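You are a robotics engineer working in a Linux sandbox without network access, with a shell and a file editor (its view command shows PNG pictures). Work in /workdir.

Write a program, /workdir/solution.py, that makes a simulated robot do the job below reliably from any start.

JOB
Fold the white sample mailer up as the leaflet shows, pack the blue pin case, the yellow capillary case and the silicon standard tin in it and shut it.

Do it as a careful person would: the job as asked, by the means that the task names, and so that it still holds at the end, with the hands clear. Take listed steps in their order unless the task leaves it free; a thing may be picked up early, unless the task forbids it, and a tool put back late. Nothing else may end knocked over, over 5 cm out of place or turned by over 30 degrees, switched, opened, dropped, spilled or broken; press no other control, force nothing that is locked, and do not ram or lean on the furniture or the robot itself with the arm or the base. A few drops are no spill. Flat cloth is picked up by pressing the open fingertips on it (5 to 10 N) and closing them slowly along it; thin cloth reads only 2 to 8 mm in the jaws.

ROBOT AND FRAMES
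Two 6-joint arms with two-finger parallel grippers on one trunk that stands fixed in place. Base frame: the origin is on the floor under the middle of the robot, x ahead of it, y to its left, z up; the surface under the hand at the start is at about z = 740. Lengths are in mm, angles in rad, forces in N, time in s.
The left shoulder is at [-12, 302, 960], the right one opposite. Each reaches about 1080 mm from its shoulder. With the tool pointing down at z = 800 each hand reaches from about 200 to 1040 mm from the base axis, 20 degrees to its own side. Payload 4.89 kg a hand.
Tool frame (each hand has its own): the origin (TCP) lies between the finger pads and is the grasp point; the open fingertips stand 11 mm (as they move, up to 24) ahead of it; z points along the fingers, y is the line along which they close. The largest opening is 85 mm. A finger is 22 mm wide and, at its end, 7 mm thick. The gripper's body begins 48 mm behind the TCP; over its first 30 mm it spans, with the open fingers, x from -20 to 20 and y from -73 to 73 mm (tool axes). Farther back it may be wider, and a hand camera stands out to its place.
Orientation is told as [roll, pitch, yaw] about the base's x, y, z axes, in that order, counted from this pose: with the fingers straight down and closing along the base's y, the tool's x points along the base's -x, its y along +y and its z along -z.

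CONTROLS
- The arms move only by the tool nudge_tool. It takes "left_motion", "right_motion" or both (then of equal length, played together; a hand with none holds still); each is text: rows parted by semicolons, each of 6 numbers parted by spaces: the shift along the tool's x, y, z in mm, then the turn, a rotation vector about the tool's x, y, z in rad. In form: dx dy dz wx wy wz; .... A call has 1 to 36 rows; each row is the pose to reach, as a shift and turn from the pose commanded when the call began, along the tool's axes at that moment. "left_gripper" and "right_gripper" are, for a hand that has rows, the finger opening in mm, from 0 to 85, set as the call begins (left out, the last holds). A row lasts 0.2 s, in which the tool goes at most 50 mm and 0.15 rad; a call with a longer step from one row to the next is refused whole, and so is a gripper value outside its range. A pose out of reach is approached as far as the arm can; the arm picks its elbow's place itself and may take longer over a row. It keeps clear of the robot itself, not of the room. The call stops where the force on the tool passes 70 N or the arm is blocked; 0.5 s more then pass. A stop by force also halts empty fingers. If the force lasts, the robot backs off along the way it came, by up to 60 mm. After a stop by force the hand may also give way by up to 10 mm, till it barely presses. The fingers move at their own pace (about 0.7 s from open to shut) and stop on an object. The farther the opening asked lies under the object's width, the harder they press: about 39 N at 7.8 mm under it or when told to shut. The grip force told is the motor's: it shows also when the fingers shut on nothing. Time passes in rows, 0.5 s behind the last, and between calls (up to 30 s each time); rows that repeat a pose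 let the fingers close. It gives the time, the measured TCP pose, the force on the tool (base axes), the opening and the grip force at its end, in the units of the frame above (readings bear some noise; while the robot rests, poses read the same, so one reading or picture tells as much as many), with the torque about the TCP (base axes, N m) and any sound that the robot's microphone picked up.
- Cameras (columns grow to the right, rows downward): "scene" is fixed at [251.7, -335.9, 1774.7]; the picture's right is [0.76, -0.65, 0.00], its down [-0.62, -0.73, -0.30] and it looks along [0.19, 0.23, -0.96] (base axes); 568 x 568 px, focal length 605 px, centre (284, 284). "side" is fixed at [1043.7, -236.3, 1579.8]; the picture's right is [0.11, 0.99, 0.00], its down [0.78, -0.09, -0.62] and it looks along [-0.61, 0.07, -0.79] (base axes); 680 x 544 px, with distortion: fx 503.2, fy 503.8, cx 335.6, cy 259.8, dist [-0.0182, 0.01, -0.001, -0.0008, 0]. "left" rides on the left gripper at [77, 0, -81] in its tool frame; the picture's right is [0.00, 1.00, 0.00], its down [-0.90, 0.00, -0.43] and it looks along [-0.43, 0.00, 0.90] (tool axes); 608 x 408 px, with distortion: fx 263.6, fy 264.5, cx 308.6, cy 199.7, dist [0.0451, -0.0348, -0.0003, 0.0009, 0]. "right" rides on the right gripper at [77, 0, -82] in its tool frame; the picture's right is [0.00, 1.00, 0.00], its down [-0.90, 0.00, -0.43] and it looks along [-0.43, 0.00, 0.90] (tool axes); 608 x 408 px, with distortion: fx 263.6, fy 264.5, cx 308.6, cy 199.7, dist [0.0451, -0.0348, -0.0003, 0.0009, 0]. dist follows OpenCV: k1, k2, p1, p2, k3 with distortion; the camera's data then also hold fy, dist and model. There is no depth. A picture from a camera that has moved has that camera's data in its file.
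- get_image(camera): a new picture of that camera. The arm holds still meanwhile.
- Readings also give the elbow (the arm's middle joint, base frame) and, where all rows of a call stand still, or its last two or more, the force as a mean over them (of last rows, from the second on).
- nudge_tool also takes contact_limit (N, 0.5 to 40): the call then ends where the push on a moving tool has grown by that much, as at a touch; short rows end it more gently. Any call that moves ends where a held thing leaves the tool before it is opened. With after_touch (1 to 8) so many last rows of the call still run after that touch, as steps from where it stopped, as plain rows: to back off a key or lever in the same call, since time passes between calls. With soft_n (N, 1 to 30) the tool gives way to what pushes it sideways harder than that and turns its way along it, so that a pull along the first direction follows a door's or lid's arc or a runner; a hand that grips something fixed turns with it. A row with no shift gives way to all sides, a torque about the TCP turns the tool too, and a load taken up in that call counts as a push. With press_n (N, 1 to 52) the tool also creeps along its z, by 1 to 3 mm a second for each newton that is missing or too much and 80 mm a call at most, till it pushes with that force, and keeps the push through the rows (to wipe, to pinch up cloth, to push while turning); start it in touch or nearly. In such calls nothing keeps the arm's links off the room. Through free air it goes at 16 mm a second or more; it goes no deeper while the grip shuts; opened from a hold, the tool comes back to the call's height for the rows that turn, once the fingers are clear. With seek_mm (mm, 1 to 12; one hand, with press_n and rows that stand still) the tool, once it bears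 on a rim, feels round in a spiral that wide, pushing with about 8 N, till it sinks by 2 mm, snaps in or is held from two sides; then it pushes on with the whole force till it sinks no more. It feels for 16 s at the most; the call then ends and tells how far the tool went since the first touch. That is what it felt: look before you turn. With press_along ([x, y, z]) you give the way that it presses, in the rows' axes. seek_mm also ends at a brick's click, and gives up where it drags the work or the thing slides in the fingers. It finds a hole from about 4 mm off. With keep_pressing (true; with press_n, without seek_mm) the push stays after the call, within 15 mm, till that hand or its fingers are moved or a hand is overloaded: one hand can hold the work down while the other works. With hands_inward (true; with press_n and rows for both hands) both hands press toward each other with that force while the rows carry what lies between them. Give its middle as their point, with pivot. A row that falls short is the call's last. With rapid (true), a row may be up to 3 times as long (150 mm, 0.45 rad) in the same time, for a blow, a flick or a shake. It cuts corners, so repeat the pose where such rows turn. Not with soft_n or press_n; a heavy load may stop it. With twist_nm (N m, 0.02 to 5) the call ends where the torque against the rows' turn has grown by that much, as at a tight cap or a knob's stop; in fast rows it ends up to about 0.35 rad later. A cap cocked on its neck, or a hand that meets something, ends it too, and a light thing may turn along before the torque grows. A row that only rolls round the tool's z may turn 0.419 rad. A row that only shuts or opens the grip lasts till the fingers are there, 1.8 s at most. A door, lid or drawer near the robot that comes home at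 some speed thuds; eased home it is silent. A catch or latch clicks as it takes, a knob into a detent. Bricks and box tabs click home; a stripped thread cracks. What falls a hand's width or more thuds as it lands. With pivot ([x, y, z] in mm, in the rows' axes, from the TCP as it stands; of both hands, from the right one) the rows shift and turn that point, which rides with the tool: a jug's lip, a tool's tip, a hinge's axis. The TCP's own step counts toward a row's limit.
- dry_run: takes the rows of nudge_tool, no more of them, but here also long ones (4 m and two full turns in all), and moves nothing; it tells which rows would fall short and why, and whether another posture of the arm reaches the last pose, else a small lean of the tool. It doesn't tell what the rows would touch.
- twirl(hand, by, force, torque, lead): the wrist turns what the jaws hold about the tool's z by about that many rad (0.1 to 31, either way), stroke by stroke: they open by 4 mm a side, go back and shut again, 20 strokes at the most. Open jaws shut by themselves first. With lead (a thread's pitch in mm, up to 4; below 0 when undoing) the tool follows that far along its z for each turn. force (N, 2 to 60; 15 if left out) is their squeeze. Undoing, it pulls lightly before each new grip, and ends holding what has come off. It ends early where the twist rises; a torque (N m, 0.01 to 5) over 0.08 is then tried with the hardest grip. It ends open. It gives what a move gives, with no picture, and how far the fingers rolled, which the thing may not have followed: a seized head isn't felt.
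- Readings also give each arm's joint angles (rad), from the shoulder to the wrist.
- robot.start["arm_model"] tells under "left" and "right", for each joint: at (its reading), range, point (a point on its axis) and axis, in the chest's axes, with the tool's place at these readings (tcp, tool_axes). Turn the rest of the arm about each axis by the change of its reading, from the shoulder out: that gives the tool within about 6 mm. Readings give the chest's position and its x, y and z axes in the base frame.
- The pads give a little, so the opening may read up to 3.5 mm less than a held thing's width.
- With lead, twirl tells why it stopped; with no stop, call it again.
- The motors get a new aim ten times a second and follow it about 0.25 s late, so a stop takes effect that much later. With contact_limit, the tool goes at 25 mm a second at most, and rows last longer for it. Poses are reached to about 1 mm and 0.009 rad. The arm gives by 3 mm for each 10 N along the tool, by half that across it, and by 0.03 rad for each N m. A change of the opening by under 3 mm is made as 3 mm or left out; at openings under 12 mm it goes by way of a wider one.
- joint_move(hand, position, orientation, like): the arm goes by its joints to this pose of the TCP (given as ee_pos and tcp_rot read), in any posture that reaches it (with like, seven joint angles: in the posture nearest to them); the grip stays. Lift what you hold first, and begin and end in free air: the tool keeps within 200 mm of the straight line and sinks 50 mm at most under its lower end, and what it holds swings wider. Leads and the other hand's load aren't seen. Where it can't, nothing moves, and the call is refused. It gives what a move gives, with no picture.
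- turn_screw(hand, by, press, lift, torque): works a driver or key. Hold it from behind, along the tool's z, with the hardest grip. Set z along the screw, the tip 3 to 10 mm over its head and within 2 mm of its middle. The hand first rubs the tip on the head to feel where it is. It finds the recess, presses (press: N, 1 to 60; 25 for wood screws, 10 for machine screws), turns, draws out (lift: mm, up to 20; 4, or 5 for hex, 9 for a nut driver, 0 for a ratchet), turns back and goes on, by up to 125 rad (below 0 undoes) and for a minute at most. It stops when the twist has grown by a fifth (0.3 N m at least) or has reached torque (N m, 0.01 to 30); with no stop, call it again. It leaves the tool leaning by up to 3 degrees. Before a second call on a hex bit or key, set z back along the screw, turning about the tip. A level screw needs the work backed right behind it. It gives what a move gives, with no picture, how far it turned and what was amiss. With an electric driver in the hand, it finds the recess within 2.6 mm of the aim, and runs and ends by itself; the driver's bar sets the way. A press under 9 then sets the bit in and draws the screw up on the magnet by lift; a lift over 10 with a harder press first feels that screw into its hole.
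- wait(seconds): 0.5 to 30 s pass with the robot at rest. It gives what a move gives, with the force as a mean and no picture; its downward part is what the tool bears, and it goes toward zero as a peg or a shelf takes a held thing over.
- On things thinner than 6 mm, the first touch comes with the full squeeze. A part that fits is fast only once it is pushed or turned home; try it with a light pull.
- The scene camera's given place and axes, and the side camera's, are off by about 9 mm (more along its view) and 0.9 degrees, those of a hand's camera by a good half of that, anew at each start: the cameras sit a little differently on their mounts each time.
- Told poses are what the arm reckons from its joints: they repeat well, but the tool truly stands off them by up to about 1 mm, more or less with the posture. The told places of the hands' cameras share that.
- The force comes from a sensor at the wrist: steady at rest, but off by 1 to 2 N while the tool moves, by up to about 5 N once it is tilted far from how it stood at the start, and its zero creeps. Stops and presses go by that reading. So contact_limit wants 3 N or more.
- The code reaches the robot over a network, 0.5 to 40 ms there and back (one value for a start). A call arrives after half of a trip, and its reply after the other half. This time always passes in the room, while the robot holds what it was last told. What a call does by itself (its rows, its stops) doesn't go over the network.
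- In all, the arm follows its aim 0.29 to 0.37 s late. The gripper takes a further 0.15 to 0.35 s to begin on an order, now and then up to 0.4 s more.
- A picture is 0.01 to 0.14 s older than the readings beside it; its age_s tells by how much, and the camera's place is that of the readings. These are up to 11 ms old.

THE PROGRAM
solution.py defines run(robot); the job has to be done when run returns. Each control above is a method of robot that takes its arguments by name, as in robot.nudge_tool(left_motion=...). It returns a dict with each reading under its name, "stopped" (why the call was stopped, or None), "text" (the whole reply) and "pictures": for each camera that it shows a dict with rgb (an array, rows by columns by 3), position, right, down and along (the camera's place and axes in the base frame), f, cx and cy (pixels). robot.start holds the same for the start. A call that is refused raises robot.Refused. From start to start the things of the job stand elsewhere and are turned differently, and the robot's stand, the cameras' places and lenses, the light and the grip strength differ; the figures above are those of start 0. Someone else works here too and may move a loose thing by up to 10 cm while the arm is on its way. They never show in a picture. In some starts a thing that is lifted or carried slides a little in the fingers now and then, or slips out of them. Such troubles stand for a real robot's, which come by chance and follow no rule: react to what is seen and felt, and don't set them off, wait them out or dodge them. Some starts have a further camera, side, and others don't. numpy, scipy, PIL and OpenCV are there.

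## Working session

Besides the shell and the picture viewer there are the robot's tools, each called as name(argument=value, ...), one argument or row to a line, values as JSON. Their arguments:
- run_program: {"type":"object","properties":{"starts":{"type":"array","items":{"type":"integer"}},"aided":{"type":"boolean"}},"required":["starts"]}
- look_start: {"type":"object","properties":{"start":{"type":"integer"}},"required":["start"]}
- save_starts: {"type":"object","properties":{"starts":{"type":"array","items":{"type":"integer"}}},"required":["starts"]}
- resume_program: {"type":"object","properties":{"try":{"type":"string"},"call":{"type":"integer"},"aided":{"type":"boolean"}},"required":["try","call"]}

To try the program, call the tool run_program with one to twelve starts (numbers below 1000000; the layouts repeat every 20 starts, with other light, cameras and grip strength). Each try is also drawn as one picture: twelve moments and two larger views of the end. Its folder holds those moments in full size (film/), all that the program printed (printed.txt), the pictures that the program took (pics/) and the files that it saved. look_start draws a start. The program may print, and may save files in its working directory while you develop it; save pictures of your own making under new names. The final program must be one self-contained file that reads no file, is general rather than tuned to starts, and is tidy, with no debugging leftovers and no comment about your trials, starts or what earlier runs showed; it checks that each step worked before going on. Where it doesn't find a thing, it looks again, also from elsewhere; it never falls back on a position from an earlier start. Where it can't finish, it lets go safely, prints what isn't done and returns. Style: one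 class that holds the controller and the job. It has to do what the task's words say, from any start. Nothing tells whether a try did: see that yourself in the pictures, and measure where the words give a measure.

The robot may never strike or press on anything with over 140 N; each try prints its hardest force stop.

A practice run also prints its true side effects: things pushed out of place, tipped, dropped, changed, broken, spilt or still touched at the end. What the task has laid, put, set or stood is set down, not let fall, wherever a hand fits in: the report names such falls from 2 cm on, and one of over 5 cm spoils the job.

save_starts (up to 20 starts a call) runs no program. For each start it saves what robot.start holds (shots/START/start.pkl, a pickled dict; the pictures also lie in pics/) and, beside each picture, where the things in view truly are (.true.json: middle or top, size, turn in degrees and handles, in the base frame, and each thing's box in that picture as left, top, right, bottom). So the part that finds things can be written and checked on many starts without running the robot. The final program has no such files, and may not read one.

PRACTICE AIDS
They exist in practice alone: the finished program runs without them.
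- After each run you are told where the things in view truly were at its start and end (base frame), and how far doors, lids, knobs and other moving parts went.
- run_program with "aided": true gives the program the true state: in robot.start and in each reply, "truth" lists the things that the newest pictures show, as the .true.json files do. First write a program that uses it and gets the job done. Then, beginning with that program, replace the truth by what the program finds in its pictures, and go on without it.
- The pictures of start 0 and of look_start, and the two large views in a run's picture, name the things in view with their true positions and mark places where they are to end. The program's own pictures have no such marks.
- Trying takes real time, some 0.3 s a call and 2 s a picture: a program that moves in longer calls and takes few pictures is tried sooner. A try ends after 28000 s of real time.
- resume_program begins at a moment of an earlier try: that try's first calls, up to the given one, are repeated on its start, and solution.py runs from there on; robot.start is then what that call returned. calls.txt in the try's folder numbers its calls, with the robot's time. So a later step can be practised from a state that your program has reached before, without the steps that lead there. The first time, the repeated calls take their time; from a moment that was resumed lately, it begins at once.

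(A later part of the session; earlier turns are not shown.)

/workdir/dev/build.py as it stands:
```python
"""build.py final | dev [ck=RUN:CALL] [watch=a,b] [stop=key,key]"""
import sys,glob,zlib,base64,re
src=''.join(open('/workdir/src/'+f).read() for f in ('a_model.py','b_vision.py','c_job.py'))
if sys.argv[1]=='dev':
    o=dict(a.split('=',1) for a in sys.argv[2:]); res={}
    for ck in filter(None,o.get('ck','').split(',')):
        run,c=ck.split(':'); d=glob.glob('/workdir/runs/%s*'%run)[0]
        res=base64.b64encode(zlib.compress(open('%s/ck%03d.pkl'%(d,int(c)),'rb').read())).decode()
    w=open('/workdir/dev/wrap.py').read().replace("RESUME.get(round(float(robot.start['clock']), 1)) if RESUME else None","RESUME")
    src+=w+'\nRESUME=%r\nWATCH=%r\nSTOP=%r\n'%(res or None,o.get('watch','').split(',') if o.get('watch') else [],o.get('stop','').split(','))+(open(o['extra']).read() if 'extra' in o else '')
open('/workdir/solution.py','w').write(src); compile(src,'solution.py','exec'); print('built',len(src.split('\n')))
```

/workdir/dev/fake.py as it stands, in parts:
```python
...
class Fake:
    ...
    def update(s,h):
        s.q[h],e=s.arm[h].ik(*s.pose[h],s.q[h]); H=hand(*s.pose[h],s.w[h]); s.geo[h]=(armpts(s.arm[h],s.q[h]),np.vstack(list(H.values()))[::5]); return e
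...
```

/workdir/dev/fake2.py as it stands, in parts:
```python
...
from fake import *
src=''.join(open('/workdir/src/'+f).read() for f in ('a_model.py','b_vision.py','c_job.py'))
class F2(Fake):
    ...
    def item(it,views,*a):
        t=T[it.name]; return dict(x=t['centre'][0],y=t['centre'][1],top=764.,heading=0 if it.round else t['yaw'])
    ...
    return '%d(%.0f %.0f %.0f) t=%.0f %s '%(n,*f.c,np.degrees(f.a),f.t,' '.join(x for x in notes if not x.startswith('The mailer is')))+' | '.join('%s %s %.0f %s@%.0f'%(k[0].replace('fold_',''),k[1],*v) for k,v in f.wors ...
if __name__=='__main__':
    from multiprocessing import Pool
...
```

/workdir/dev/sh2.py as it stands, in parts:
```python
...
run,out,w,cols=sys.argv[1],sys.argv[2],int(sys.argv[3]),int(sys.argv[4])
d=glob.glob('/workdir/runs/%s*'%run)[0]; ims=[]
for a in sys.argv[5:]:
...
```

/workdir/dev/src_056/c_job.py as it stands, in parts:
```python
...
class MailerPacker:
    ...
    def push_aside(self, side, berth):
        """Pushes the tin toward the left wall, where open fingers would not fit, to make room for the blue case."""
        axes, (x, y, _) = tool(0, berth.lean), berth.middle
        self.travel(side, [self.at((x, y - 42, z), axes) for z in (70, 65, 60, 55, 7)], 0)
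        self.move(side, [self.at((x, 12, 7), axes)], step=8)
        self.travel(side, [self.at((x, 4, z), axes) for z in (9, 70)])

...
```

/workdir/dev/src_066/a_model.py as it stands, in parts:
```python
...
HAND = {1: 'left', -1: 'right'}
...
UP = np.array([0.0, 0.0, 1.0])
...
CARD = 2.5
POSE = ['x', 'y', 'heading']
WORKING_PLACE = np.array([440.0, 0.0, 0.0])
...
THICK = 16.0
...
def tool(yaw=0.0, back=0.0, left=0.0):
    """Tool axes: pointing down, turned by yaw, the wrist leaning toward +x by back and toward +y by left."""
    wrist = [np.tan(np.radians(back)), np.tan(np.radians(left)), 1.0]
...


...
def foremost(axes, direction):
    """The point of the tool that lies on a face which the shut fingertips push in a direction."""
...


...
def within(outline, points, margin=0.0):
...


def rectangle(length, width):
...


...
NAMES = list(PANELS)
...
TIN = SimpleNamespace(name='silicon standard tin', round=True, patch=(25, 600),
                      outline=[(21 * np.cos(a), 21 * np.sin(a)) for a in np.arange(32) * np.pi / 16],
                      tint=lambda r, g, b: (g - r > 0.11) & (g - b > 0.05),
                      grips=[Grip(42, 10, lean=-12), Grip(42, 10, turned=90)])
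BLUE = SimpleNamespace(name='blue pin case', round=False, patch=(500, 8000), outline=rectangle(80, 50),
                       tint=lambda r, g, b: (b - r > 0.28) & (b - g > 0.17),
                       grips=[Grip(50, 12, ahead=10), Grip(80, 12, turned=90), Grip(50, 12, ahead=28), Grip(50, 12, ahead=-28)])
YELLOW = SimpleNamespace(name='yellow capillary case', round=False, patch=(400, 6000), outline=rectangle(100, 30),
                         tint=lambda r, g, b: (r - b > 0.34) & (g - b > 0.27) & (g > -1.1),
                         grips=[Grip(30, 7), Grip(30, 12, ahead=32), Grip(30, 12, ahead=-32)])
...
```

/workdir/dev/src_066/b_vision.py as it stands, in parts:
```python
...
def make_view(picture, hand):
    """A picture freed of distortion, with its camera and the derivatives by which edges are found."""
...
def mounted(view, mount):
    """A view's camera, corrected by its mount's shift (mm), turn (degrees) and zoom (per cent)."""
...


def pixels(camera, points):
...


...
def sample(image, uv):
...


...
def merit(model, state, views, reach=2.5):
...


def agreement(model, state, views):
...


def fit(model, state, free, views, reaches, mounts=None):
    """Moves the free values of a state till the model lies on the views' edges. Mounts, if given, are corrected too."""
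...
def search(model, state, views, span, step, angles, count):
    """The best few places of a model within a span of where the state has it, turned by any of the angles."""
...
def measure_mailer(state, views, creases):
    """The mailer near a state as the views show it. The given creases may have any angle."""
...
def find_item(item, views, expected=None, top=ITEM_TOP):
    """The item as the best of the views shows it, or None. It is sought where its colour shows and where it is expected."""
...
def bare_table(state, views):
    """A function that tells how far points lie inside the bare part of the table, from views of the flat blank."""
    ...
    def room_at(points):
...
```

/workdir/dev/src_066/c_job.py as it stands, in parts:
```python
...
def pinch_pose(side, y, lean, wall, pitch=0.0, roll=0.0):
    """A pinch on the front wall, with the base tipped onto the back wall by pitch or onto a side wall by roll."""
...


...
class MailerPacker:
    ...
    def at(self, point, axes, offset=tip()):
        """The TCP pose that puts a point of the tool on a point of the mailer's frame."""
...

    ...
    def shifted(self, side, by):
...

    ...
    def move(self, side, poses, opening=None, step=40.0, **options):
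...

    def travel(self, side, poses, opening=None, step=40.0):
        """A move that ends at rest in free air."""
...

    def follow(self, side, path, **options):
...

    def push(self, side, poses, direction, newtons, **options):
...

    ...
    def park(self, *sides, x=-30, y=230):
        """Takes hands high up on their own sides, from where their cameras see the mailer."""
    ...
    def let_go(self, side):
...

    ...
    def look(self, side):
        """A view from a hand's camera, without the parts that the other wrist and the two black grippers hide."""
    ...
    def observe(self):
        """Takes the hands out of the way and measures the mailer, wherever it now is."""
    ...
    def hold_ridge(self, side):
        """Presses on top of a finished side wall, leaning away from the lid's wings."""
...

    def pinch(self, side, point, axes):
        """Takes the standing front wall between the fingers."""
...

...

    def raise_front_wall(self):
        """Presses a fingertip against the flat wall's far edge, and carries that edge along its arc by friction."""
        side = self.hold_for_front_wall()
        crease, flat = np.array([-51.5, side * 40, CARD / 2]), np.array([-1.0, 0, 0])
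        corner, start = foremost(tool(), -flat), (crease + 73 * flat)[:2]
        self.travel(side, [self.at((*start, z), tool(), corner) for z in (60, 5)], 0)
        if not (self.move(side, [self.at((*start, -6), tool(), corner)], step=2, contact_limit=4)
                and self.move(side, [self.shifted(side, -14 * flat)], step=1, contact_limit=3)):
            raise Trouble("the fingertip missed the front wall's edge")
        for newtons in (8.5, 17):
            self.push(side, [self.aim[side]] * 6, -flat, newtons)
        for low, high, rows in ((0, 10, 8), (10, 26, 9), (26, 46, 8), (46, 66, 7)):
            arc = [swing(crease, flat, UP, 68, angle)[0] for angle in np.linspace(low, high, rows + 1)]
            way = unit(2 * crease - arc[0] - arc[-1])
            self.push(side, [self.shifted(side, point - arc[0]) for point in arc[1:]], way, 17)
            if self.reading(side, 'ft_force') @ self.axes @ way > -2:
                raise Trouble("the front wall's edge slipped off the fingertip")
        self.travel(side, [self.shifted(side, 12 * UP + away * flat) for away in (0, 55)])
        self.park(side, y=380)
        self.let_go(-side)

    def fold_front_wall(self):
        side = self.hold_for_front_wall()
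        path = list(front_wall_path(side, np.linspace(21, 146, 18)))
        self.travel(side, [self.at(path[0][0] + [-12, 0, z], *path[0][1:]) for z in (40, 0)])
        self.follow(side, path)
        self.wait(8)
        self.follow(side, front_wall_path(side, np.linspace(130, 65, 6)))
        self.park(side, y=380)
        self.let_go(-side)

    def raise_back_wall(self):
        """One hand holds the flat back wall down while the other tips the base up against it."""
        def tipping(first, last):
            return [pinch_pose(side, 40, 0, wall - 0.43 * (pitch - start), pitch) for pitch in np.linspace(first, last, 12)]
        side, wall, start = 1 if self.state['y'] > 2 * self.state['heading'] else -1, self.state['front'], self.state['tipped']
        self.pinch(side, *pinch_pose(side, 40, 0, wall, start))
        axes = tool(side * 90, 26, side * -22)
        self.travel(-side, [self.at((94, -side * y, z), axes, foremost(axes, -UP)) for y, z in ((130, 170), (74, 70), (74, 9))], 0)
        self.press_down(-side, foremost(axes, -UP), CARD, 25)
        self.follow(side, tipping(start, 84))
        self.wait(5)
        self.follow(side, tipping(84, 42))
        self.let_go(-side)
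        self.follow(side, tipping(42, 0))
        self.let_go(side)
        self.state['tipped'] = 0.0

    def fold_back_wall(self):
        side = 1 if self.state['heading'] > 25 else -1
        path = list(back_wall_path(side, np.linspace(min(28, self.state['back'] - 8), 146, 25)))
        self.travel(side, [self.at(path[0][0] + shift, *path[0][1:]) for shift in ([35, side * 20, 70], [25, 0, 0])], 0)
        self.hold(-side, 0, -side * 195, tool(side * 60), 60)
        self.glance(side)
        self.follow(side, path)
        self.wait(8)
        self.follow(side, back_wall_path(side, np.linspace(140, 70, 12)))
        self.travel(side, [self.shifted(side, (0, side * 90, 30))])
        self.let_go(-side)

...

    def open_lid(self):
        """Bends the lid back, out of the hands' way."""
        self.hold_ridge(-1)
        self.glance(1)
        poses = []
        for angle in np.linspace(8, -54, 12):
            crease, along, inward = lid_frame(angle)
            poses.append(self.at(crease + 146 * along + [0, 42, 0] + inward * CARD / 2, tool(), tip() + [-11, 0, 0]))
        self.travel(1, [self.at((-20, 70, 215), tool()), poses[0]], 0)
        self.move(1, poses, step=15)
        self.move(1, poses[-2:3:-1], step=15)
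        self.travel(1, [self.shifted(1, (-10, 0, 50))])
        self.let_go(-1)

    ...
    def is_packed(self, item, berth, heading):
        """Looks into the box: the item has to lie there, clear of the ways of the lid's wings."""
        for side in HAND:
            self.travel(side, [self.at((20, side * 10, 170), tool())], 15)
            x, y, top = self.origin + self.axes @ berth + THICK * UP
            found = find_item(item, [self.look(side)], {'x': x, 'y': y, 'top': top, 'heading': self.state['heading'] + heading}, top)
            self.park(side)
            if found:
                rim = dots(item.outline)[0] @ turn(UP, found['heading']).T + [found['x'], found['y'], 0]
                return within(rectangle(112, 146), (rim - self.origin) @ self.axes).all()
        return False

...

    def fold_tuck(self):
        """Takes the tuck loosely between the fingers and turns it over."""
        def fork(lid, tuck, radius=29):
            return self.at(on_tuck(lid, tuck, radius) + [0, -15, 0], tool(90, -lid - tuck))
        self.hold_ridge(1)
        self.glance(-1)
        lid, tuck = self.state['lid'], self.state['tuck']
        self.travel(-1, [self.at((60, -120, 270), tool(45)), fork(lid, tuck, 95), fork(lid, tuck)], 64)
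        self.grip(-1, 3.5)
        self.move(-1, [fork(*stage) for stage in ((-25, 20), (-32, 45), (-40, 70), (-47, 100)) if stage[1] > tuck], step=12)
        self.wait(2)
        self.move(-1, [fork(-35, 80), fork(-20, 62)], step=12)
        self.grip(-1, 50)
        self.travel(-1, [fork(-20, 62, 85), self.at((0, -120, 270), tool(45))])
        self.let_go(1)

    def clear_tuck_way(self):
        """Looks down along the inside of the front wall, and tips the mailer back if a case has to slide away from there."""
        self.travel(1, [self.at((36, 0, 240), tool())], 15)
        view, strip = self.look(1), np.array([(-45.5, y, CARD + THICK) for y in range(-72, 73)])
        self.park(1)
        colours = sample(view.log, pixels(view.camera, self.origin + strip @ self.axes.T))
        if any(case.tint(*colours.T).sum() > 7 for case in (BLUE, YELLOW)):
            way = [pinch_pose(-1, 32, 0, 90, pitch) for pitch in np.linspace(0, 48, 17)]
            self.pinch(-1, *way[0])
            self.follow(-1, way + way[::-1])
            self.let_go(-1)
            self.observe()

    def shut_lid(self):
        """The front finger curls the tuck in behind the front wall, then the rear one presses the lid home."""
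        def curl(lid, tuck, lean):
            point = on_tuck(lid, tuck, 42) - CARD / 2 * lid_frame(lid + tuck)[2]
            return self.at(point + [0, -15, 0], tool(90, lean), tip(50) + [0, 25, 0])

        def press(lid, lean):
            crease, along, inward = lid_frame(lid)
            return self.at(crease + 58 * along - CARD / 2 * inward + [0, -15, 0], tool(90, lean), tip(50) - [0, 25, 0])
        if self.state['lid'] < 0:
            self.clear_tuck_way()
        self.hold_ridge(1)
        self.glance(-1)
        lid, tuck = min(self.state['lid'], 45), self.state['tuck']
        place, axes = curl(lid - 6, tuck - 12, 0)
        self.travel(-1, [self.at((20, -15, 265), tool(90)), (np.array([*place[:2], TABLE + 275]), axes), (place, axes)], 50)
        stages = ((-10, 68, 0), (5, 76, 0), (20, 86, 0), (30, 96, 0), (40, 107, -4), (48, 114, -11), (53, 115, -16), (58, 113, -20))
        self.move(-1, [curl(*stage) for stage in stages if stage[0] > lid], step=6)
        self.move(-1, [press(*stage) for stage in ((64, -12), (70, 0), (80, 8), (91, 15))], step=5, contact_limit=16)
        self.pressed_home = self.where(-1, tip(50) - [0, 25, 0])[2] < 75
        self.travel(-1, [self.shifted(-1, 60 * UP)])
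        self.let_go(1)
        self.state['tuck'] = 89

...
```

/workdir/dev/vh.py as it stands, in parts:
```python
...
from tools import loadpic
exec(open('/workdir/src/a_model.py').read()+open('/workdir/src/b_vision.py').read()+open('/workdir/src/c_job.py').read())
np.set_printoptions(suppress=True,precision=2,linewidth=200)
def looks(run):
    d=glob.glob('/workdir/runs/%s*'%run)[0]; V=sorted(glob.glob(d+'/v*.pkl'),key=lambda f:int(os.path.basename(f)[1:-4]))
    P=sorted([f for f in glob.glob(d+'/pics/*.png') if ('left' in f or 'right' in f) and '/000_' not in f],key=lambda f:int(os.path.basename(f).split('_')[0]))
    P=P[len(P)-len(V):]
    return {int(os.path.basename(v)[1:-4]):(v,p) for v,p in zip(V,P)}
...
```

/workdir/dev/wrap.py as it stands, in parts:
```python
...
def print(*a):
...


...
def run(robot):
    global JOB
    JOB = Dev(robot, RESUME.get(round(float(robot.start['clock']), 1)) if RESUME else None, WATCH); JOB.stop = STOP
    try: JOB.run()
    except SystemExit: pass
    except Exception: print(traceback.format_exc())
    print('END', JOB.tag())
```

View /tmp/a.png

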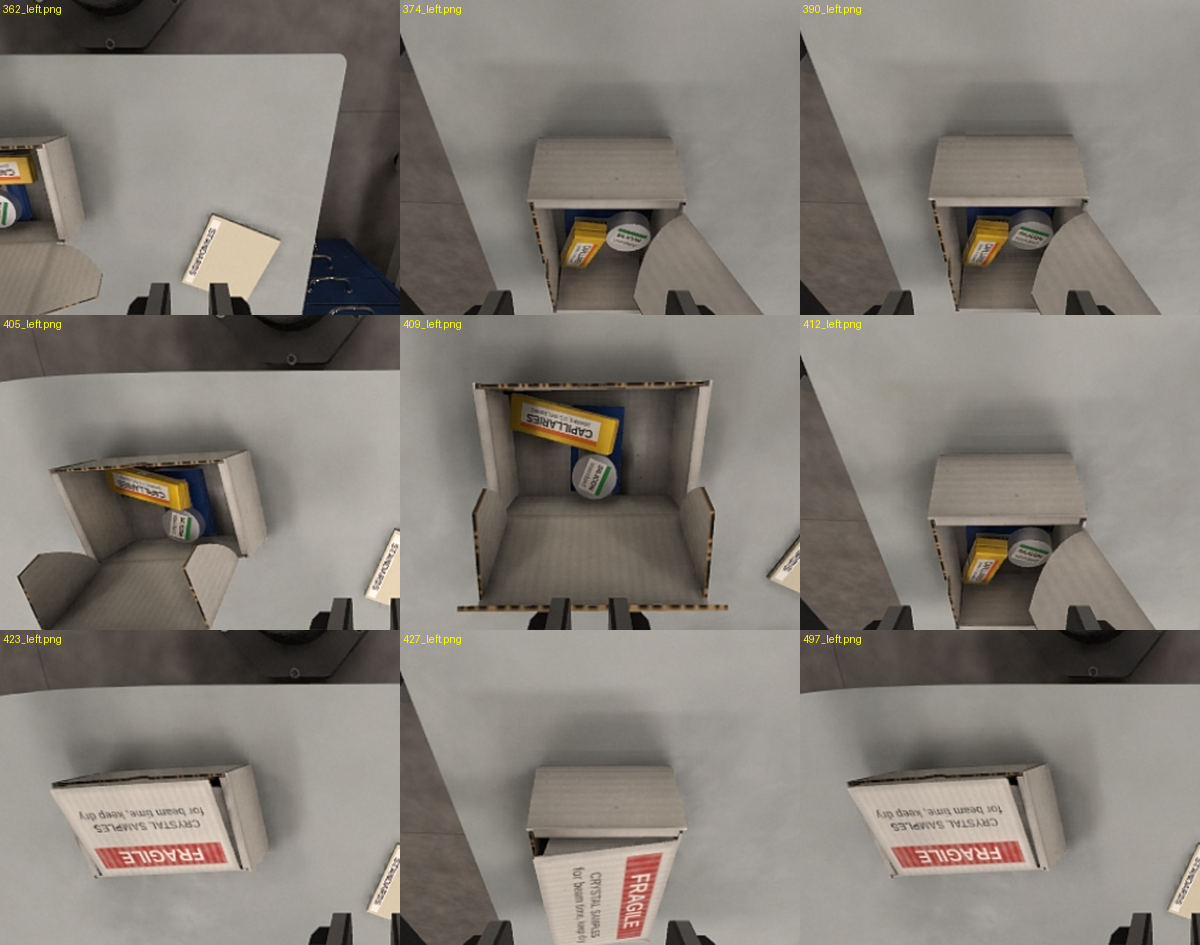

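```bash
cd /workdir; python3 - <<'E'
p='src/c_job.py'; s=open(p).read()
a=s.index("    def clear_tuck_way(self):"); b=s.index("    def shut_lid(self):")
s=s[:a]+'''    def obstacle(self):
        """Looks down along the inside of the walls: the side (0 for the front) and place of a thing in a wing's or the tuck's way."""
        self.travel(1, [self.at((36, 0, 240), tool())], 15)
        view = self.look(1)
        self.park(1)
        tin = find_item(TIN, [view])
        strips = {side: [(x, side * 68) for x in range(-44, 45)] for side in HAND} | {0: [(-45.5, y) for y in range(-72, 73)]}
        for side, strip in strips.items():
            points = self.origin + np.insert(strip, 2, CARD + THICK, 1) @ self.axes.T
            colours = sample(view.log, pixels(view.camera, points))
            taken = BLUE.tint(*colours.T) | YELLOW.tint(*colours.T)
            if tin:
                taken |= within(TIN.outline, points[:, :2] - [tin['x'], tin['y']])
            if taken.sum() > 7:
                return side, np.median(np.array(strip)[taken, 0])
        return None

    def drag_inward(self, side, x):
        """Presses a fingertip on a thing that lies against a side wall, and draws it away from there."""
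        axes = tool(0, -0.3 * (x + 25), -side * 28)

        def pose(y, z):
            return self.at((np.clip(x, -30, 30), side * y, z), axes, foremost(axes, -UP))
        self.hold_ridge(side)
        self.travel(-side, [pose(-60, 170), pose(20, 120), pose(60, 48)], 0)
        if self.move(-side, [pose(60, CARD + 8)], step=3, contact_limit=4):
            self.push(-side, [self.shifted(-side, (0, -side * y, 0)) for y in (0, 0, 0, *range(0, 25, 2))], -UP, 8)
        self.travel(-side, [self.shifted(-side, 15 * UP), pose(0, 120), pose(-60, 170)])
        self.let_go(side)

    def tip_back(self):
        """Tips the mailer onto its back wall and sets it down again, so that what lies against the front wall slides away."""
        way = [pinch_pose(-1, 32, 0, 90, pitch) for pitch in np.linspace(0, 48, 17)]
        self.pinch(-1, *way[0])
        self.follow(-1, way + way[::-1])
        self.let_go(-1)

    def clear_ways(self):
        for _ in range(5):
            found = self.obstacle()
            if not found:
                return
            print('Something in the box is in the way of the lid.')
            if found[0]:
                self.drag_inward(*found)
            else:
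                self.tip_back()
            self.observe()

'''+s[b:]
s=s.replace("            self.clear_tuck_way()\n","            self.clear_ways()\n")
s=s.replace('''"""Looks into the box: the item has to lie there, clear of the ways of the lid's wings."""''','''"""Looks into the box for the item."""''')
s=s.replace("rectangle(112, 146)","rectangle(112, 166)")
open(p,'w').write(s)
w=open('dev/wrap.py').read()
if 'LOOSE_START' not in w:
    w=w.replace("    try: JOB.run()\n","    try:\n        if JOB.resumed and JOB.state.pop('LOOSE_START', 0): JOB.observe()\n        JOB.run()\n")
open('dev/wrap.py','w').write(w)
E
cat > dev/mkck.py <<'E'
"""mkck.py RUN CALL PIC stage : checkpoint for a final-build run from its saved pictures (PIC = left picture of an observe)"""
import sys,glob,json,pickle
from PIL import Image
exec(''.join(open('/workdir/src/'+f).read() for f in ('a_model.py','b_vision.py')))
def load(f):
    j=json.load(open(f[:-4]+'.json')); j['rgb']=np.array(Image.open(f).convert('RGB')); side=1 if 'left' in f.split('/')[-1] else -1
    v=make_view(j,side); v.camera=mounted(v,np.zeros(7)); g=np.zeros(v.shown.shape,bool); g[int(v.lens[1,2])+10:]=True; v.shown[g&v.dark]=0; return v
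def calibrate(d):
    fs=[f for f in sorted(glob.glob(d+'/pics/*.png')) if not f.split('/')[-1].startswith('000')][:10]; views=[load(f) for f in fs]
    st={**dict(zip(POSE,WORKING_PLACE)),**dict.fromkeys(NAMES[1:]+['tipped'],0.0)}
    st=search(mailer_marks,st,views[:2],240,8,np.arange(-90,91,3.0),1)[0]; mounts={s:np.zeros(7) for s in HAND}
    st=fit(mailer_marks,st,POSE,views[:2],(12,8,5,3),mounts); st=fit(mailer_marks,st,POSE,views,(12,8,5,3,2),mounts)
    return st,mounts,views
ORDER=['raise_front_wall','fold_front_wall','raise_back_wall','fold_back_wall','fold_ears -1','fold_ears 1','raise_side_wall -1','fold_side_wall -1','raise_side_wall 1','fold_side_wall 1','open_lid','pack blue pin case','pack yellow capillary case','pack silicon standard tin','fold_wing 1','fold_wing -1','fold_tuck','shut_lid']
def sides(n): return {f'{n} wall':90,f'{n} ridge':92,f'{n} liner':88,f'{n} back ear':90,f'{n} front ear':90}
AFTER=[{'front':33},{'front':83},{'back':40},{'back':83},{'right back ear':83,'right front ear':83},{'left back ear':83,'left front ear':83},{'right wall':30},sides('right'),{'left wall':30},sides('left'),{'lid':-22},{},{},{},{'left wing':97},{'right wing':97},{'tuck':54}]
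if __name__=='__main__':
    run,call,pic,stage=sys.argv[1],int(sys.argv[2]),int(sys.argv[3]),sys.argv[4]; d=glob.glob('/workdir/runs/%s*'%run)[0]
    st,mounts,views=calibrate(d); room_at=bare_table(st,views); k=ORDER.index(stage); loose=set()
    for a in AFTER[:k]:
        st.update(a); loose=loose-set(a) if len(a)==5 else loose|set(a)
    V=[load(glob.glob(d+'/pics/%03d_*.png'%p)[0]) for p in (pic,pic+1)]
    for v in V: v.camera=mounted(v,mounts[v.hand])
    if k>4: st.update(zip(POSE,WORKING_PLACE))
    st=max([measure_mailer(t,V,loose) for t in search(mailer_marks,st,V,132,6,np.arange(-45,46,3.0),3)],key=lambda t:merit(mailer_marks,t,V))
    print({k:round(v) for k,v in st.items()},agreement(mailer_marks,st,V))
    room=np.clip(room_at(np.array([100.,-600])+4*np.moveaxis(np.mgrid[:180,:300],0,-1)),-100,100).astype(np.int8)
    pickle.dump(dict(now={},calls=call,state={k:float(v) for k,v in st.items()},mounts=mounts,loose=loose,place=np.array([st[n] for n in POSE]) if k>4 else None,finished=set(ORDER[:k]),room=room),open(d+'/ck%03d.pkl'%call,'wb'))
E
awk '$4=="get_image"{n++; printf "%s ",$1}' runs/066_start305/calls.txt | tr ' ' '\n' > /tmp/g; ls runs/066_start305/pics/*.png | xargs -n1 basename | grep -v ^000 | paste - /tmp/g | tail -36 | tr '\n\t' ' =' ; echo; awk '$4=="get_image"{n++; printf "%s ",$1}' runs/066_start304/calls.txt | tr ' ' '\n' > /tmp/g; ls runs/066_start304/pics/*.png | xargs -n1 basename | grep -v ^000 | paste - /tmp/g | sed -n 11,62p | tr '\n\t' ' ='
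```

```text
362_left.png=315 371_left.png=324 372_right.png=325 374_left.png=327 377_right.png=330 387_left.png=339 388_right.png=340 390_left.png=342 393_right.png=345 405_left.png=356 406_right.png=357 409_left.png=359 412_left.png=362 415_right.png=365 423_left.png=373 424_right.png=374 427_left.png=376 430_right.png=379 438_left.png=387 439_right.png=388 441_left.png=390 444_right.png=393 453_left.png=401 454_right.png=402 456_left.png=404 459_right.png=407 467_left.png=415 468_right.png=416 471_left.png=418 474_right.png=421 482_left.png=429 483_right.png=430 485_left.png=432 488_right.png=435 497_left.png=443 498_right.png=444 
032_left.png=25 037_right.png=29 055_left.png=43 056_right.png=44 060_left.png=47 065_right.png=51 076_left.png=59 077_right.png=60 080_left.png=62 096_left.png=75 097_right.png=76 100_left.png=78 116_left.png=91 117_right.png=92 120_left.png=94 135_left.png=107 136_right.png=108 140_left.png=111 143_right.png=114 149_left.png=119 150_right.png=120 154_left.png=123 157_right.png=126 166_left.png=134 167_right.png=135 170_left.png=137 177_left.png=144 178_right.png=145 181_left.png=147 184_right.png=150 191_right.png=156 200_left.png=164 201_right.png=165 203_right.png=167 206_left.png=170 213_left.png=176 222_left.png=184 223_right.png=185 227_right.png=188 237_left.png=197 238_right.png=198 240_left.png=200 246_right.png=205 267_left.png=225 268_right.png=226 271_left.png=228 276_right.png=233 298_left.png=254 299_right.png=255 302_left.png=257 307_right.png=262 495_left.png=443 
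```

```bash
cd /workdir; sed -n '195,197p' runs/066_start304/calls.txt; sed -n '354,356p' runs/066_start305/calls.txt; python3 dev/mkck.py 066_start304 196 237 "fold_side_wall -1" & python3 dev/mkck.py 066_start305 355 405 shut_lid; wait; python3 dev/build.py dev ck=066_start304:196 watch=crease_ridge,roll_liner,lock_liner,hold_ear "stop=raise_side_wall 1"
```

```text
195 515.9 s nudge_tool
196 519.3 s nudge_tool
197 519.4 s get_image
354 881.5 s nudge_tool
355 884.9 s nudge_tool
356 884.9 s get_image
{'x': 438, 'y': 3, 'heading': 3, 'front': 90, 'back': 90, 'lid': -21, 'tuck': 57, 'left back ear': 90, 'left front ear': 90, 'left wing': 92, 'left wall': 90, 'left ridge': 92, 'left liner': 88, 'right back ear': 90, 'right front ear': 90, 'right wing': 95, 'right wall': 90, 'right ridge': 92, 'right liner': 88, 'tipped': 0} 0.6183674062445411
{'x': 416, 'y': -10, 'heading': 0, 'front': 79, 'back': 76, 'lid': 0, 'tuck': 0, 'left back ear': 85, 'left front ear': 93, 'left wing': 0, 'left wall': 0, 'left ridge': 0, 'left liner': 0, 'right back ear': 83, 'right front ear': 89, 'right wing': 0, 'right wall': 30, 'right ridge': 0, 'right liner': 0, 'tipped': 0} 0.6809435598541704
built 1435
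```

resume_program(
  try="066_start304",
  call=196,
  aided=true,
)

```text
start 304: the program ran to its end; ended at 776 s after 175 calls; force stops 0; side effects: none; picture: runs/067_start304/film.png
truly, at the start (base frame, mm): white sample mailer middle [388.0, 11.0, 741.0], turned -98.0 degrees; blue pin case middle [342.0, -365.0, 756.0], turned 118.0 degrees; white sample mailer inside top [392.0, 10.0, 743.0], turned -98.0 degrees; yellow capillary case middle [412.0, -327.0, 756.0], turned 118.0 degrees; silicon standard tin middle [465.0, 296.0, 756.0], turned -7.0 degrees; lint-free cloth middle [616.0, -598.0, 851.0], its own corners [[711.0, -662.0, 851.0], [681.0, -508.0, 852.0], [526.0, -536.0, 853.0], [557.0, -690.0, 851.0]], 100% lying open; white sample mailer left lid wing middle [570.0, 88.0, 741.0], turned to 0.0 degrees (shut 90.0, open 0.0); white sample mailer left back ear middle [487.0, 106.0, 741.0], turned to 0.0 degrees (shut 90.0, open 0.0); standards board middle [464.0, 286.0, 744.0], turned -7.0 degrees; white sample mailer left wall top middle [411.0, 169.0, 741.0], turned to -0.0 degrees (shut 90.0, open 0.0); white sample mailer left inner wall middle [416.0, 205.0, 741.0], turned to -0.0 degrees (shut 90.0, open 0.0); sponge middle [810.0, -600.0, 866.0]; white sample mailer left outer wall middle [406.0, 132.0, 741.0], turned to -0.0 degrees (shut 90.0, open 0.0); white sample mailer lid middle [556.0, -13.0, 741.0], turned to -0.0 degrees (shut 90.0, open 0.0); white sample mailer back wall middle [473.0, -1.0, 741.0], turned to -0.0 degrees (shut 90.0, open 0.0); white sample mailer tuck flap middle [635.0, -24.0, 741.0], turned to -0.0 degrees (shut 90.0, open 0.0)
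truly, at the end (base frame, mm): white sample mailer middle [431.0, -9.0, 741.0], turned -86.0 degrees; blue pin case middle [342.0, -366.0, 756.0], turned 117.0 degrees; white sample mailer inside top [435.0, -8.0, 743.0], turned -86.0 degrees; yellow capillary case middle [413.0, -329.0, 756.0], turned 117.0 degrees; silicon standard tin middle [465.0, 296.0, 756.0], turned -7.0 degrees; white sample mailer left lid wing middle [477.0, 97.0, 859.0], turned to 0.0 degrees (shut 90.0, open 0.0); white sample mailer right lid wing middle [490.0, -107.0, 859.0], turned to 1.3 degrees (shut 90.0, open 0.0); white sample mailer tuck flap middle [486.0, -5.0, 940.0], turned to -0.1 degrees (shut 90.0, open 0.0); white sample mailer right wall top middle [437.0, -94.0, 810.0], turned to 85.0 degrees (shut 90.0, open 0.0); white sample mailer lid middle [484.0, -5.0, 859.0], turned to -0.4 degrees (shut 90.0, open 0.0); white sample mailer left front ear middle [395.0, 74.0, 775.0], turned to 90.4 degrees (shut 90.0, open 0.0); white sample mailer left inner wall middle [417.0, 187.0, 742.0], turned to 0.3 degrees (shut 90.0, open 0.0); white sample mailer right front ear middle [407.0, -96.0, 775.0], turned to 89.4 degrees (shut 90.0, open 0.0); white sample mailer left back ear middle [454.0, 80.0, 774.0], turned to 84.9 degrees (shut 90.0, open 0.0); white sample mailer right outer wall middle [437.0, -97.0, 776.0], turned to 89.6 degrees (shut 90.0, open 0.0); white sample mailer right inner wall middle [436.0, -90.0, 777.0], turned to 94.4 degrees (shut 90.0, open 0.0)
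truly, parts that move: white sample mailer left lid wing turns from 90 (shut) to 0 (open) degrees: 0 at the start, 0 to 0 on the way, 0 at the end; white sample mailer left back ear turns from 90 (shut) to 0 (open) degrees: 0 at the start, -20.4 to 152.1 on the way, 84.9 at the end; white sample mailer left wall top turns from 90 (shut) to 0 (open) degrees: -0 at the start, -0.4 to 0.9 on the way, 0.1 at the end; white sample mailer left inner wall turns from 90 (shut) to 0 (open) degrees: -0 at the start, -0 to 0.7 on the way, 0.3 at the end; white sample mailer left outer wall turns from 90 (shut) to 0 (open) degrees: -0 at the start, -0 to 2.4 on the way, -0 at the end; white sample mailer lid turns from 90 (shut) to 0 (open) degrees: -0 at the start, -0.4 to 1.5 on the way, -0.4 at the end; white sample mailer back wall turns from 90 (shut) to 0 (open) degrees: -0 at the start, -0 to 145.3 on the way, 89.2 at the end; white sample mailer tuck flap turns from 90 (shut) to 0 (open) degrees: -0 at the start, -0.1 to -0 on the way, -0.1 at the end
```

```bash
cd /workdir; wc -l runs/067_start304/log.txt; cut -c1-200 runs/067_start304/log.txt | sed 's/ Lid=[-0-9]*//; s/Fro=/F/; s/Bac=/B/' | head -90
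```

```text
136 runs/067_start304/log.txt
== fold_side_wall -1 c196 t519
     hold_ear l c198 F [ 1. -0.  0.] tip [ 13.  86. 177.] w50 F79 B76 lbEar=85 lfEar=92 x=418 y=-11 heading=0
  gll c199 t521 a0.66 416(418) -10 0 
     hold_ear l c201 F [ 1. -1.  1.] tip [13. 85. 15.] w50 F79 B76 lbEar=85 lfEar=92 rbEar=83 rfEar=90 x=418 y=-11 heading=0
     hold_ear l c203 F [ 1. -1.  0.] tip [13. 85. 12.] w3 F79 B76 lbEar=90 lfEar=92 rbEar=83 rfEar=90 x=418 y=-11 heading=0
     hold_ear l c205 F [ 1. -0.  0.] tip [12. 85.  6.] w3 F79 B85 lbEar=89 lfEar=92 rbEar=83 rfEar=90 x=420 y=-11 heading=1
     press_down l c206 F [-9.  4. 38.] tip [13. 85.  3.] w3 
  glr c207 t530 a0.73 418(422) -12 1 
     crease_ridge r c209 F [-1.  0.  2.] tip [  -2. -239.   31.] w0 F79 B89 lbEar=89 lfEar=92 x=422 y=-12 heading=1
     crease_ridge r c211 F [-0. -1.  2.] tip [  1. -99.  86.] w0 B89 lbEar=89 lfEar=92 rbEar=89 rfEar=90 rWal=84 rRid=13 rLin=8 x=422 y=-12 heading=1
     crease_ridge r c213 F [-2.  1. 18.] tip [  1. -71.  66.] w0 lbEar=89 lfEar=92 rbEar=90 rfEar=90 rWal=90 rRid=68 rLin=67 x=422 y=-12 heading=1
     crease_ridge r c215 F [-1.  1.  1.] tip [   0. -130.   79.] w0 B89 lbEar=89 lfEar=92 rbEar=85 rfEar=89 rWal=48 rRid=34 rLin=34 x=422 y=-12 heading=1
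     crease_ridge r c217 F [-1.  0.  1.] tip [   0. -141.  119.] w0 F79 B89 lbEar=89 lfEar=92 rRid=33 rLin=33 x=422 y=-12 heading=1
     roll_liner r c219 F [-0.  0.  1.] tip [   0. -183.   68.] w45 F79 B89 lbEar=89 lfEar=92 rWal=47 rRid=33 rLin=33 x=422 y=-12 heading=1
     roll_liner r c221 F [-0.  0.  4.] tip [ -0. -85.  57.] w45 B89 lbEar=89 lfEar=92 rbEar=90 rfEar=90 rWal=90 rRid=61 rLin=56 x=422 y=-12 heading=1
     roll_liner r c223 F [-1.  1.  2.] tip [  1. -80.  46.] w37 B89 lbEar=89 lfEar=92 rbEar=89 rfEar=89 rWal=88 rRid=68 rLin=68 x=422 y=-12 heading=1
     roll_liner r c225 F [ 0. -1.  2.] tip [  0. -74.  17.] w35 F79 B89 lbEar=89 lfEar=92 rbEar=89 rfEar=91 rWal=89 rRid=74 rLin=81 x=422 y=-12 heading=1
     roll_liner r c227 F [-1.  2. -0.] tip [  0. -85.  18.] w34 B89 lbEar=89 lfEar=92 rbEar=89 rfEar=89 rWal=89 rRid=73 rLin=91 x=422 y=-12 heading=1
     lock_liner r c229 F [-1. -0.  1.] tip [ 24. -84.  19.] w34 B89 lbEar=89 lfEar=92 rbEar=89 rfEar=89 rWal=89 rRid=70 rLin=95 x=422 y=-12 heading=1
     lock_liner r c231 F [-2. 10. -2.] tip [ 24. -94.  25.] w22 B89 lbEar=89 lfEar=92 rbEar=90 rfEar=90 rWal=90 rRid=69 rLin=111 x=423 y=-13 heading=1
     lock_liner r c233 F [-2.  4. 40.] tip [ 24. -94.  11.] w21 B89 lbEar=89 lfEar=92 rbEar=90 rfEar=90 rWal=90 rRid=71 rLin=109 x=423 y=-13 heading=1
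     lock_liner r c235 F [-1.  0.  0.] tip [ 24. -90.  17.] w23 B89 lbEar=89 lfEar=92 rbEar=90 rfEar=89 rWal=90 rRid=65 rLin=109 x=423 y=-14 heading=1
     lock_liner r c237 F [-0. -1. -0.] tip [-17. -82. 107.] w23 F79 B89 lbEar=89 lfEar=92 rfEar=88 rRid=41 rLin=64 x=423 y=-14 heading=1
  OBS c243 t575 a0.67 420(423) -12 1 F79 B84 lbEar=86 lfEar=93 rbEar=83 rfEar=85 rWal=50 rRid=55(41) rLin=45(64) 
== fold_side_wall -1 c243 t575
     hold_ear l c245 F [ 0. -1.  1.] tip [-11.  84. 170.] w50 F79 B84 lbEar=85 lfEar=92 rLin=64 x=423 y=-12 heading=1
  gll c246 t596 a0.57 421(423) -11 1 
     hold_ear l c248 F [ 1. -1.  0.] tip [11. 84. 10.] w50 F79 B84 lbEar=85 lfEar=92 rbEar=84 rfEar=88 x=423 y=-12 heading=1
     hold_ear l c250 F [ 0. -1.  1.] tip [11. 84.  7.] w3 F79 B84 lbEar=90 lfEar=92 rbEar=84 rfEar=88 x=423 y=-12 heading=2
     hold_ear l c252 F [ 0. -1.  0.] tip [12. 85.  6.] w3 F79 B85 lbEar=90 lfEar=92 rbEar=84 rfEar=88 x=423 y=-12 heading=2
     press_down l c253 F [-10.   5.  39.] tip [13. 84.  3.] w3 
  glr c254 t604 a0.64 420(425) -13 3 
     crease_ridge r c256 F [-0.  0.  2.] tip [  -1. -238.   30.] w0 F79 B89 lbEar=89 lfEar=92 rRid=41 x=425 y=-13 heading=2
     crease_ridge r c258 F [-1. -0.  1.] tip [ -0. -98.  87.] w0 B89 lbEar=89 lfEar=92 rbEar=86 rfEar=88 rWal=50 rRid=41 rLin=64 x=425 y=-13 heading=2
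     crease_ridge r c260 F [-8.  7. 32.] tip [  0. -67.  72.] w0 lbEar=89 lfEar=92 rbEar=87 rfEar=101 rWal=59 rRid=31 rLin=85 x=425 y=-13 heading=2
     crease_ridge r c262 F [-1.  1.  1.] tip [   0. -131.   80.] w0 B90 lbEar=89 lfEar=92 rbEar=86 rfEar=90 rWal=51 rRid=38 rLin=64 x=426 y=-13 heading=2
     crease_ridge r c264 F [-1.  0.  1.] tip [   0. -140.  120.] w0 F79 B90 lbEar=89 lfEar=92 rRid=38 rLin=64 x=426 y=-13 heading=2
     roll_liner r c266 F [-1.  0.  1.] tip [  -0. -184.   67.] w45 F79 B90 lbEar=89 lfEar=92 rWal=51 rRid=38 rLin=64 x=426 y=-13 heading=2
     roll_liner r c268 F [-0. -0.  7.] tip [  1. -84.  59.] w45 B90 lbEar=89 lfEar=92 rbEar=89 rfEar=100 rWal=83 rRid=36 rLin=80 x=426 y=-13 heading=2
     roll_liner r c270 F [-5.  4. 28.] tip [  1. -77.  56.] w40 B90 lbEar=89 lfEar=92 rbEar=90 rfEar=114 rWal=90 rRid=19 rLin=100 x=426 y=-13 heading=2
     > c271 stopped in row 7 (right hand): the held thing left the tool; the commanded pose is now the measured one
     roll_liner r c273 F [-0. -1.  1.] tip [ -0. -74.  16.] w34 F79 B90 lbEar=89 lfEar=92 rbEar=89 rfEar=89 rWal=89 rRid=49 rLin=107 x=426 y=-13 heading=2
     roll_liner r c274 F [-0. -1.  1.] tip [ -0. -74.  16.] w34 F79 B90 lbEar=89 lfEar=92 rbEar=89 rfEar=89 rWal=89 rRid=49 rLin=107 x=426 y=-13 heading=2
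     roll_liner r c276 F [-1.  1.  0.] tip [ -0. -85.  18.] w34 B90 lbEar=89 lfEar=92 rbEar=90 rfEar=89 rWal=90 rRid=50 rLin=116 x=426 y=-13 heading=2
     lock_liner r c278 F [-1. -0.  1.] tip [ 23. -83.  18.] w34 B90 lbEar=89 lfEar=92 rbEar=90 rfEar=89 rWal=90 rRid=52 rLin=114 x=426 y=-13 heading=2
     lock_liner r c280 F [-1.  9. -2.] tip [ 24. -94.  24.] w24 B90 lbEar=89 lfEar=92 rbEar=90 rfEar=90 rWal=90 rRid=58 rLin=121 x=426 y=-14 heading=2
     lock_liner r c282 F [-5.  3. 39.] tip [ 23. -93.  12.] w23 B90 lbEar=89 lfEar=92 rbEar=90 rfEar=90 rWal=90 rRid=67 rLin=112 x=426 y=-14 heading=2
     lock_liner r c284 F [-0.  0. -0.] tip [ 24. -89.  18.] w22 B90 lbEar=89 lfEar=92 rbEar=90 rfEar=90 rWal=90 rRid=61 rLin=115 x=426 y=-14 heading=2
     lock_liner r c286 F [-1. -1.  0.] tip [-17. -82. 108.] w22 F79 B90 lbEar=89 lfEar=92 rfEar=88 rRid=33 rLin=70 x=426 y=-14 heading=2
  OBS c292 t650 a0.68 425(427) -12 3 F78 B85 lbEar=86 lfEar=93 rbEar=82 rfEar=86 rWal=49 rRid=55(33) rLin=45(70) 
== fold_side_wall -1 c292 t650
     hold_ear l c294 F [ 0. -0.  0.] tip [-13.  85. 169.] w50 F79 B85 lbEar=85 lfEar=92 x=427 y=-12 heading=3
  gll c295 t670 a0.56 426 -11 3 
     hold_ear l c297 F [ 0. -1.  0.] tip [12. 85. 10.] w50 F79 B85 lbEar=85 lfEar=92 rbEar=84 rfEar=88 x=427 y=-12 heading=3
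     hold_ear l c299 F [ 0. -1.  0.] tip [12. 85.  7.] w3 F79 B85 lbEar=90 lfEar=92 rbEar=84 rfEar=88 x=428 y=-11 heading=3
     hold_ear l c301 F [-0. -1.  3.] tip [12. 84.  7.] w3 F79 B84 lbEar=89 lfEar=92 rbEar=84 rfEar=88 x=428 y=-12 heading=3
     press_down l c302 F [-10.   5.  39.] tip [12. 85.  3.] w3 
  glr c303 t678 a0.63 426(429) -13 4 
     crease_ridge r c305 F [-1.  0.  2.] tip [  -0. -239.   31.] w0 F79 B90 lbEar=89 lfEar=92 rRid=33 x=430 y=-13 heading=4
     crease_ridge r c307 F [-1. -0.  1.] tip [  0. -98.  87.] w0 B90 lbEar=89 lfEar=92 rbEar=86 rfEar=88 rWal=50 rRid=33 rLin=70 x=430 y=-13 heading=4
     crease_ridge r c309 F [-6.  6. 33.] tip [  1. -67.  72.] w0 lbEar=89 lfEar=92 rbEar=87 rfEar=100 rWal=62 rRid=25 rLin=90 x=430 y=-13 heading=4
     crease_ridge r c311 F [-1.  1.  1.] tip [  -0. -130.   80.] w0 B90 lbEar=89 lfEar=92 rbEar=86 rfEar=90 rWal=51 rRid=30 rLin=70 x=430 y=-13 heading=4
     crease_ridge r c313 F [-1. -0.  1.] tip [   0. -141.  119.] w0 F79 B90 lbEar=89 lfEar=92 rRid=30 rLin=70 x=430 y=-13 heading=4
     roll_liner r c315 F [-1.  0.  1.] tip [  -0. -183.   68.] w45 F79 B90 lbEar=89 lfEar=92 rWal=51 rRid=30 rLin=70 x=430 y=-13 heading=4
     roll_liner r c317 F [-1.  1.  8.] tip [  1. -83.  59.] w46 B90 lbEar=89 lfEar=92 rbEar=89 rfEar=103 rWal=82 rRid=29 rLin=85 x=430 y=-13 heading=4
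     roll_liner r c319 F [-5.  9. 30.] tip [  1. -75.  57.] w40 B90 lbEar=89 lfEar=92 rbEar=89 rfEar=120 rWal=89 rRid=15 rLin=100 x=430 y=-13 heading=4
     roll_liner r c321 F [-1. -1. 14.] tip [  2. -74.  26.] w66 F80 B90 lbEar=89 lfEar=92 rbEar=89 rfEar=91 rWal=83 rRid=22 rLin=99 x=431 y=-14 heading=4
     roll_liner r c323 F [ 0. 13.  9.] tip [  1. -80.  25.] w56 F81 lbEar=89 lfEar=92 rbEar=89 rfEar=87 rWal=82 rRid=25 rLin=97 x=431 y=-14 heading=4
     > c324 stopped in row 1 (right hand): the held thing left the tool; the commanded pose is now the measured one
     > c325 stopped in row 4 (right hand): the held thing left the tool; the commanded pose is now the measured one
     > c326 stopped in row 2 (right hand): the held thing left the tool; the commanded pose is now the measured one
     > c327 stopped in row 1 (right hand): the held thing left the tool; the commanded pose is now the measured one
      r c328 F [-2. 12.  4.] tip [ 22. -81.  21.] w48 
      r c328 F [-2. 12.  4.] tip [ 22. -81.  21.] w48 
      r c328 F [-2. 12.  4.] tip [ 22. -81.  21.] w48 
     lock_liner r c329 F [-2. 12.  4.] tip [ 22. -81.  21.] w48 B90 lbEar=89 lfEar=92 rbEar=90 rfEar=90 rWal=90 rRid=47 rLin=124 x=432 y=-14 heading=4
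     lock_liner r c330 F [-2. 12.  4.] tip [ 22. -81.  21.] w48 B90 lbEar=89 lfEar=92 rbEar=90 rfEar=90 rWal=90 rRid=47 rLin=124 x=432 y=-14 heading=4
     > c331 stopped in row 5 (right hand): the held thing left the tool; the commanded pose is now the measured one
     > c332 stopped in row 5 (right hand): the held thing left the tool; the commanded pose is now the measured one
     > c333 stopped in row 5 (right hand): the held thing left the tool; the commanded pose is now the measured one
     > c334 stopped in row 5 (right hand): the held thing left the tool; the commanded pose is now the measured one
     > c335 stopped in row 4 (right hand): the held thing left the tool; the commanded pose is now the measured one
     > c336 stopped in row 4 (right hand): the held thing left the tool; the commanded pose is now the measured one
     > c337 stopped in row 5 (right hand): the held thing left the tool; the commanded pose is now the measured one
     > c338 stopped in row 4 (right hand): the held thing left the tool; the commanded pose is now the measured one
     > c339 stopped in row 5 (right hand): the held thing left the tool; the commanded pose is now the measured one
     > c340 stopped in row 4 (right hand): the held thing left the tool; the commanded pose is now the measured one
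     > c341 stopped in row 4 (right hand): the held thing left the tool; the commanded pose is now the measured one
     > c342 stopped in row 5 (right hand): the held thing left the tool; the commanded pose is now the measured one
     > c343 stopped in row 4 (right hand): the held thing left the tool; the commanded pose is now the measured one
```

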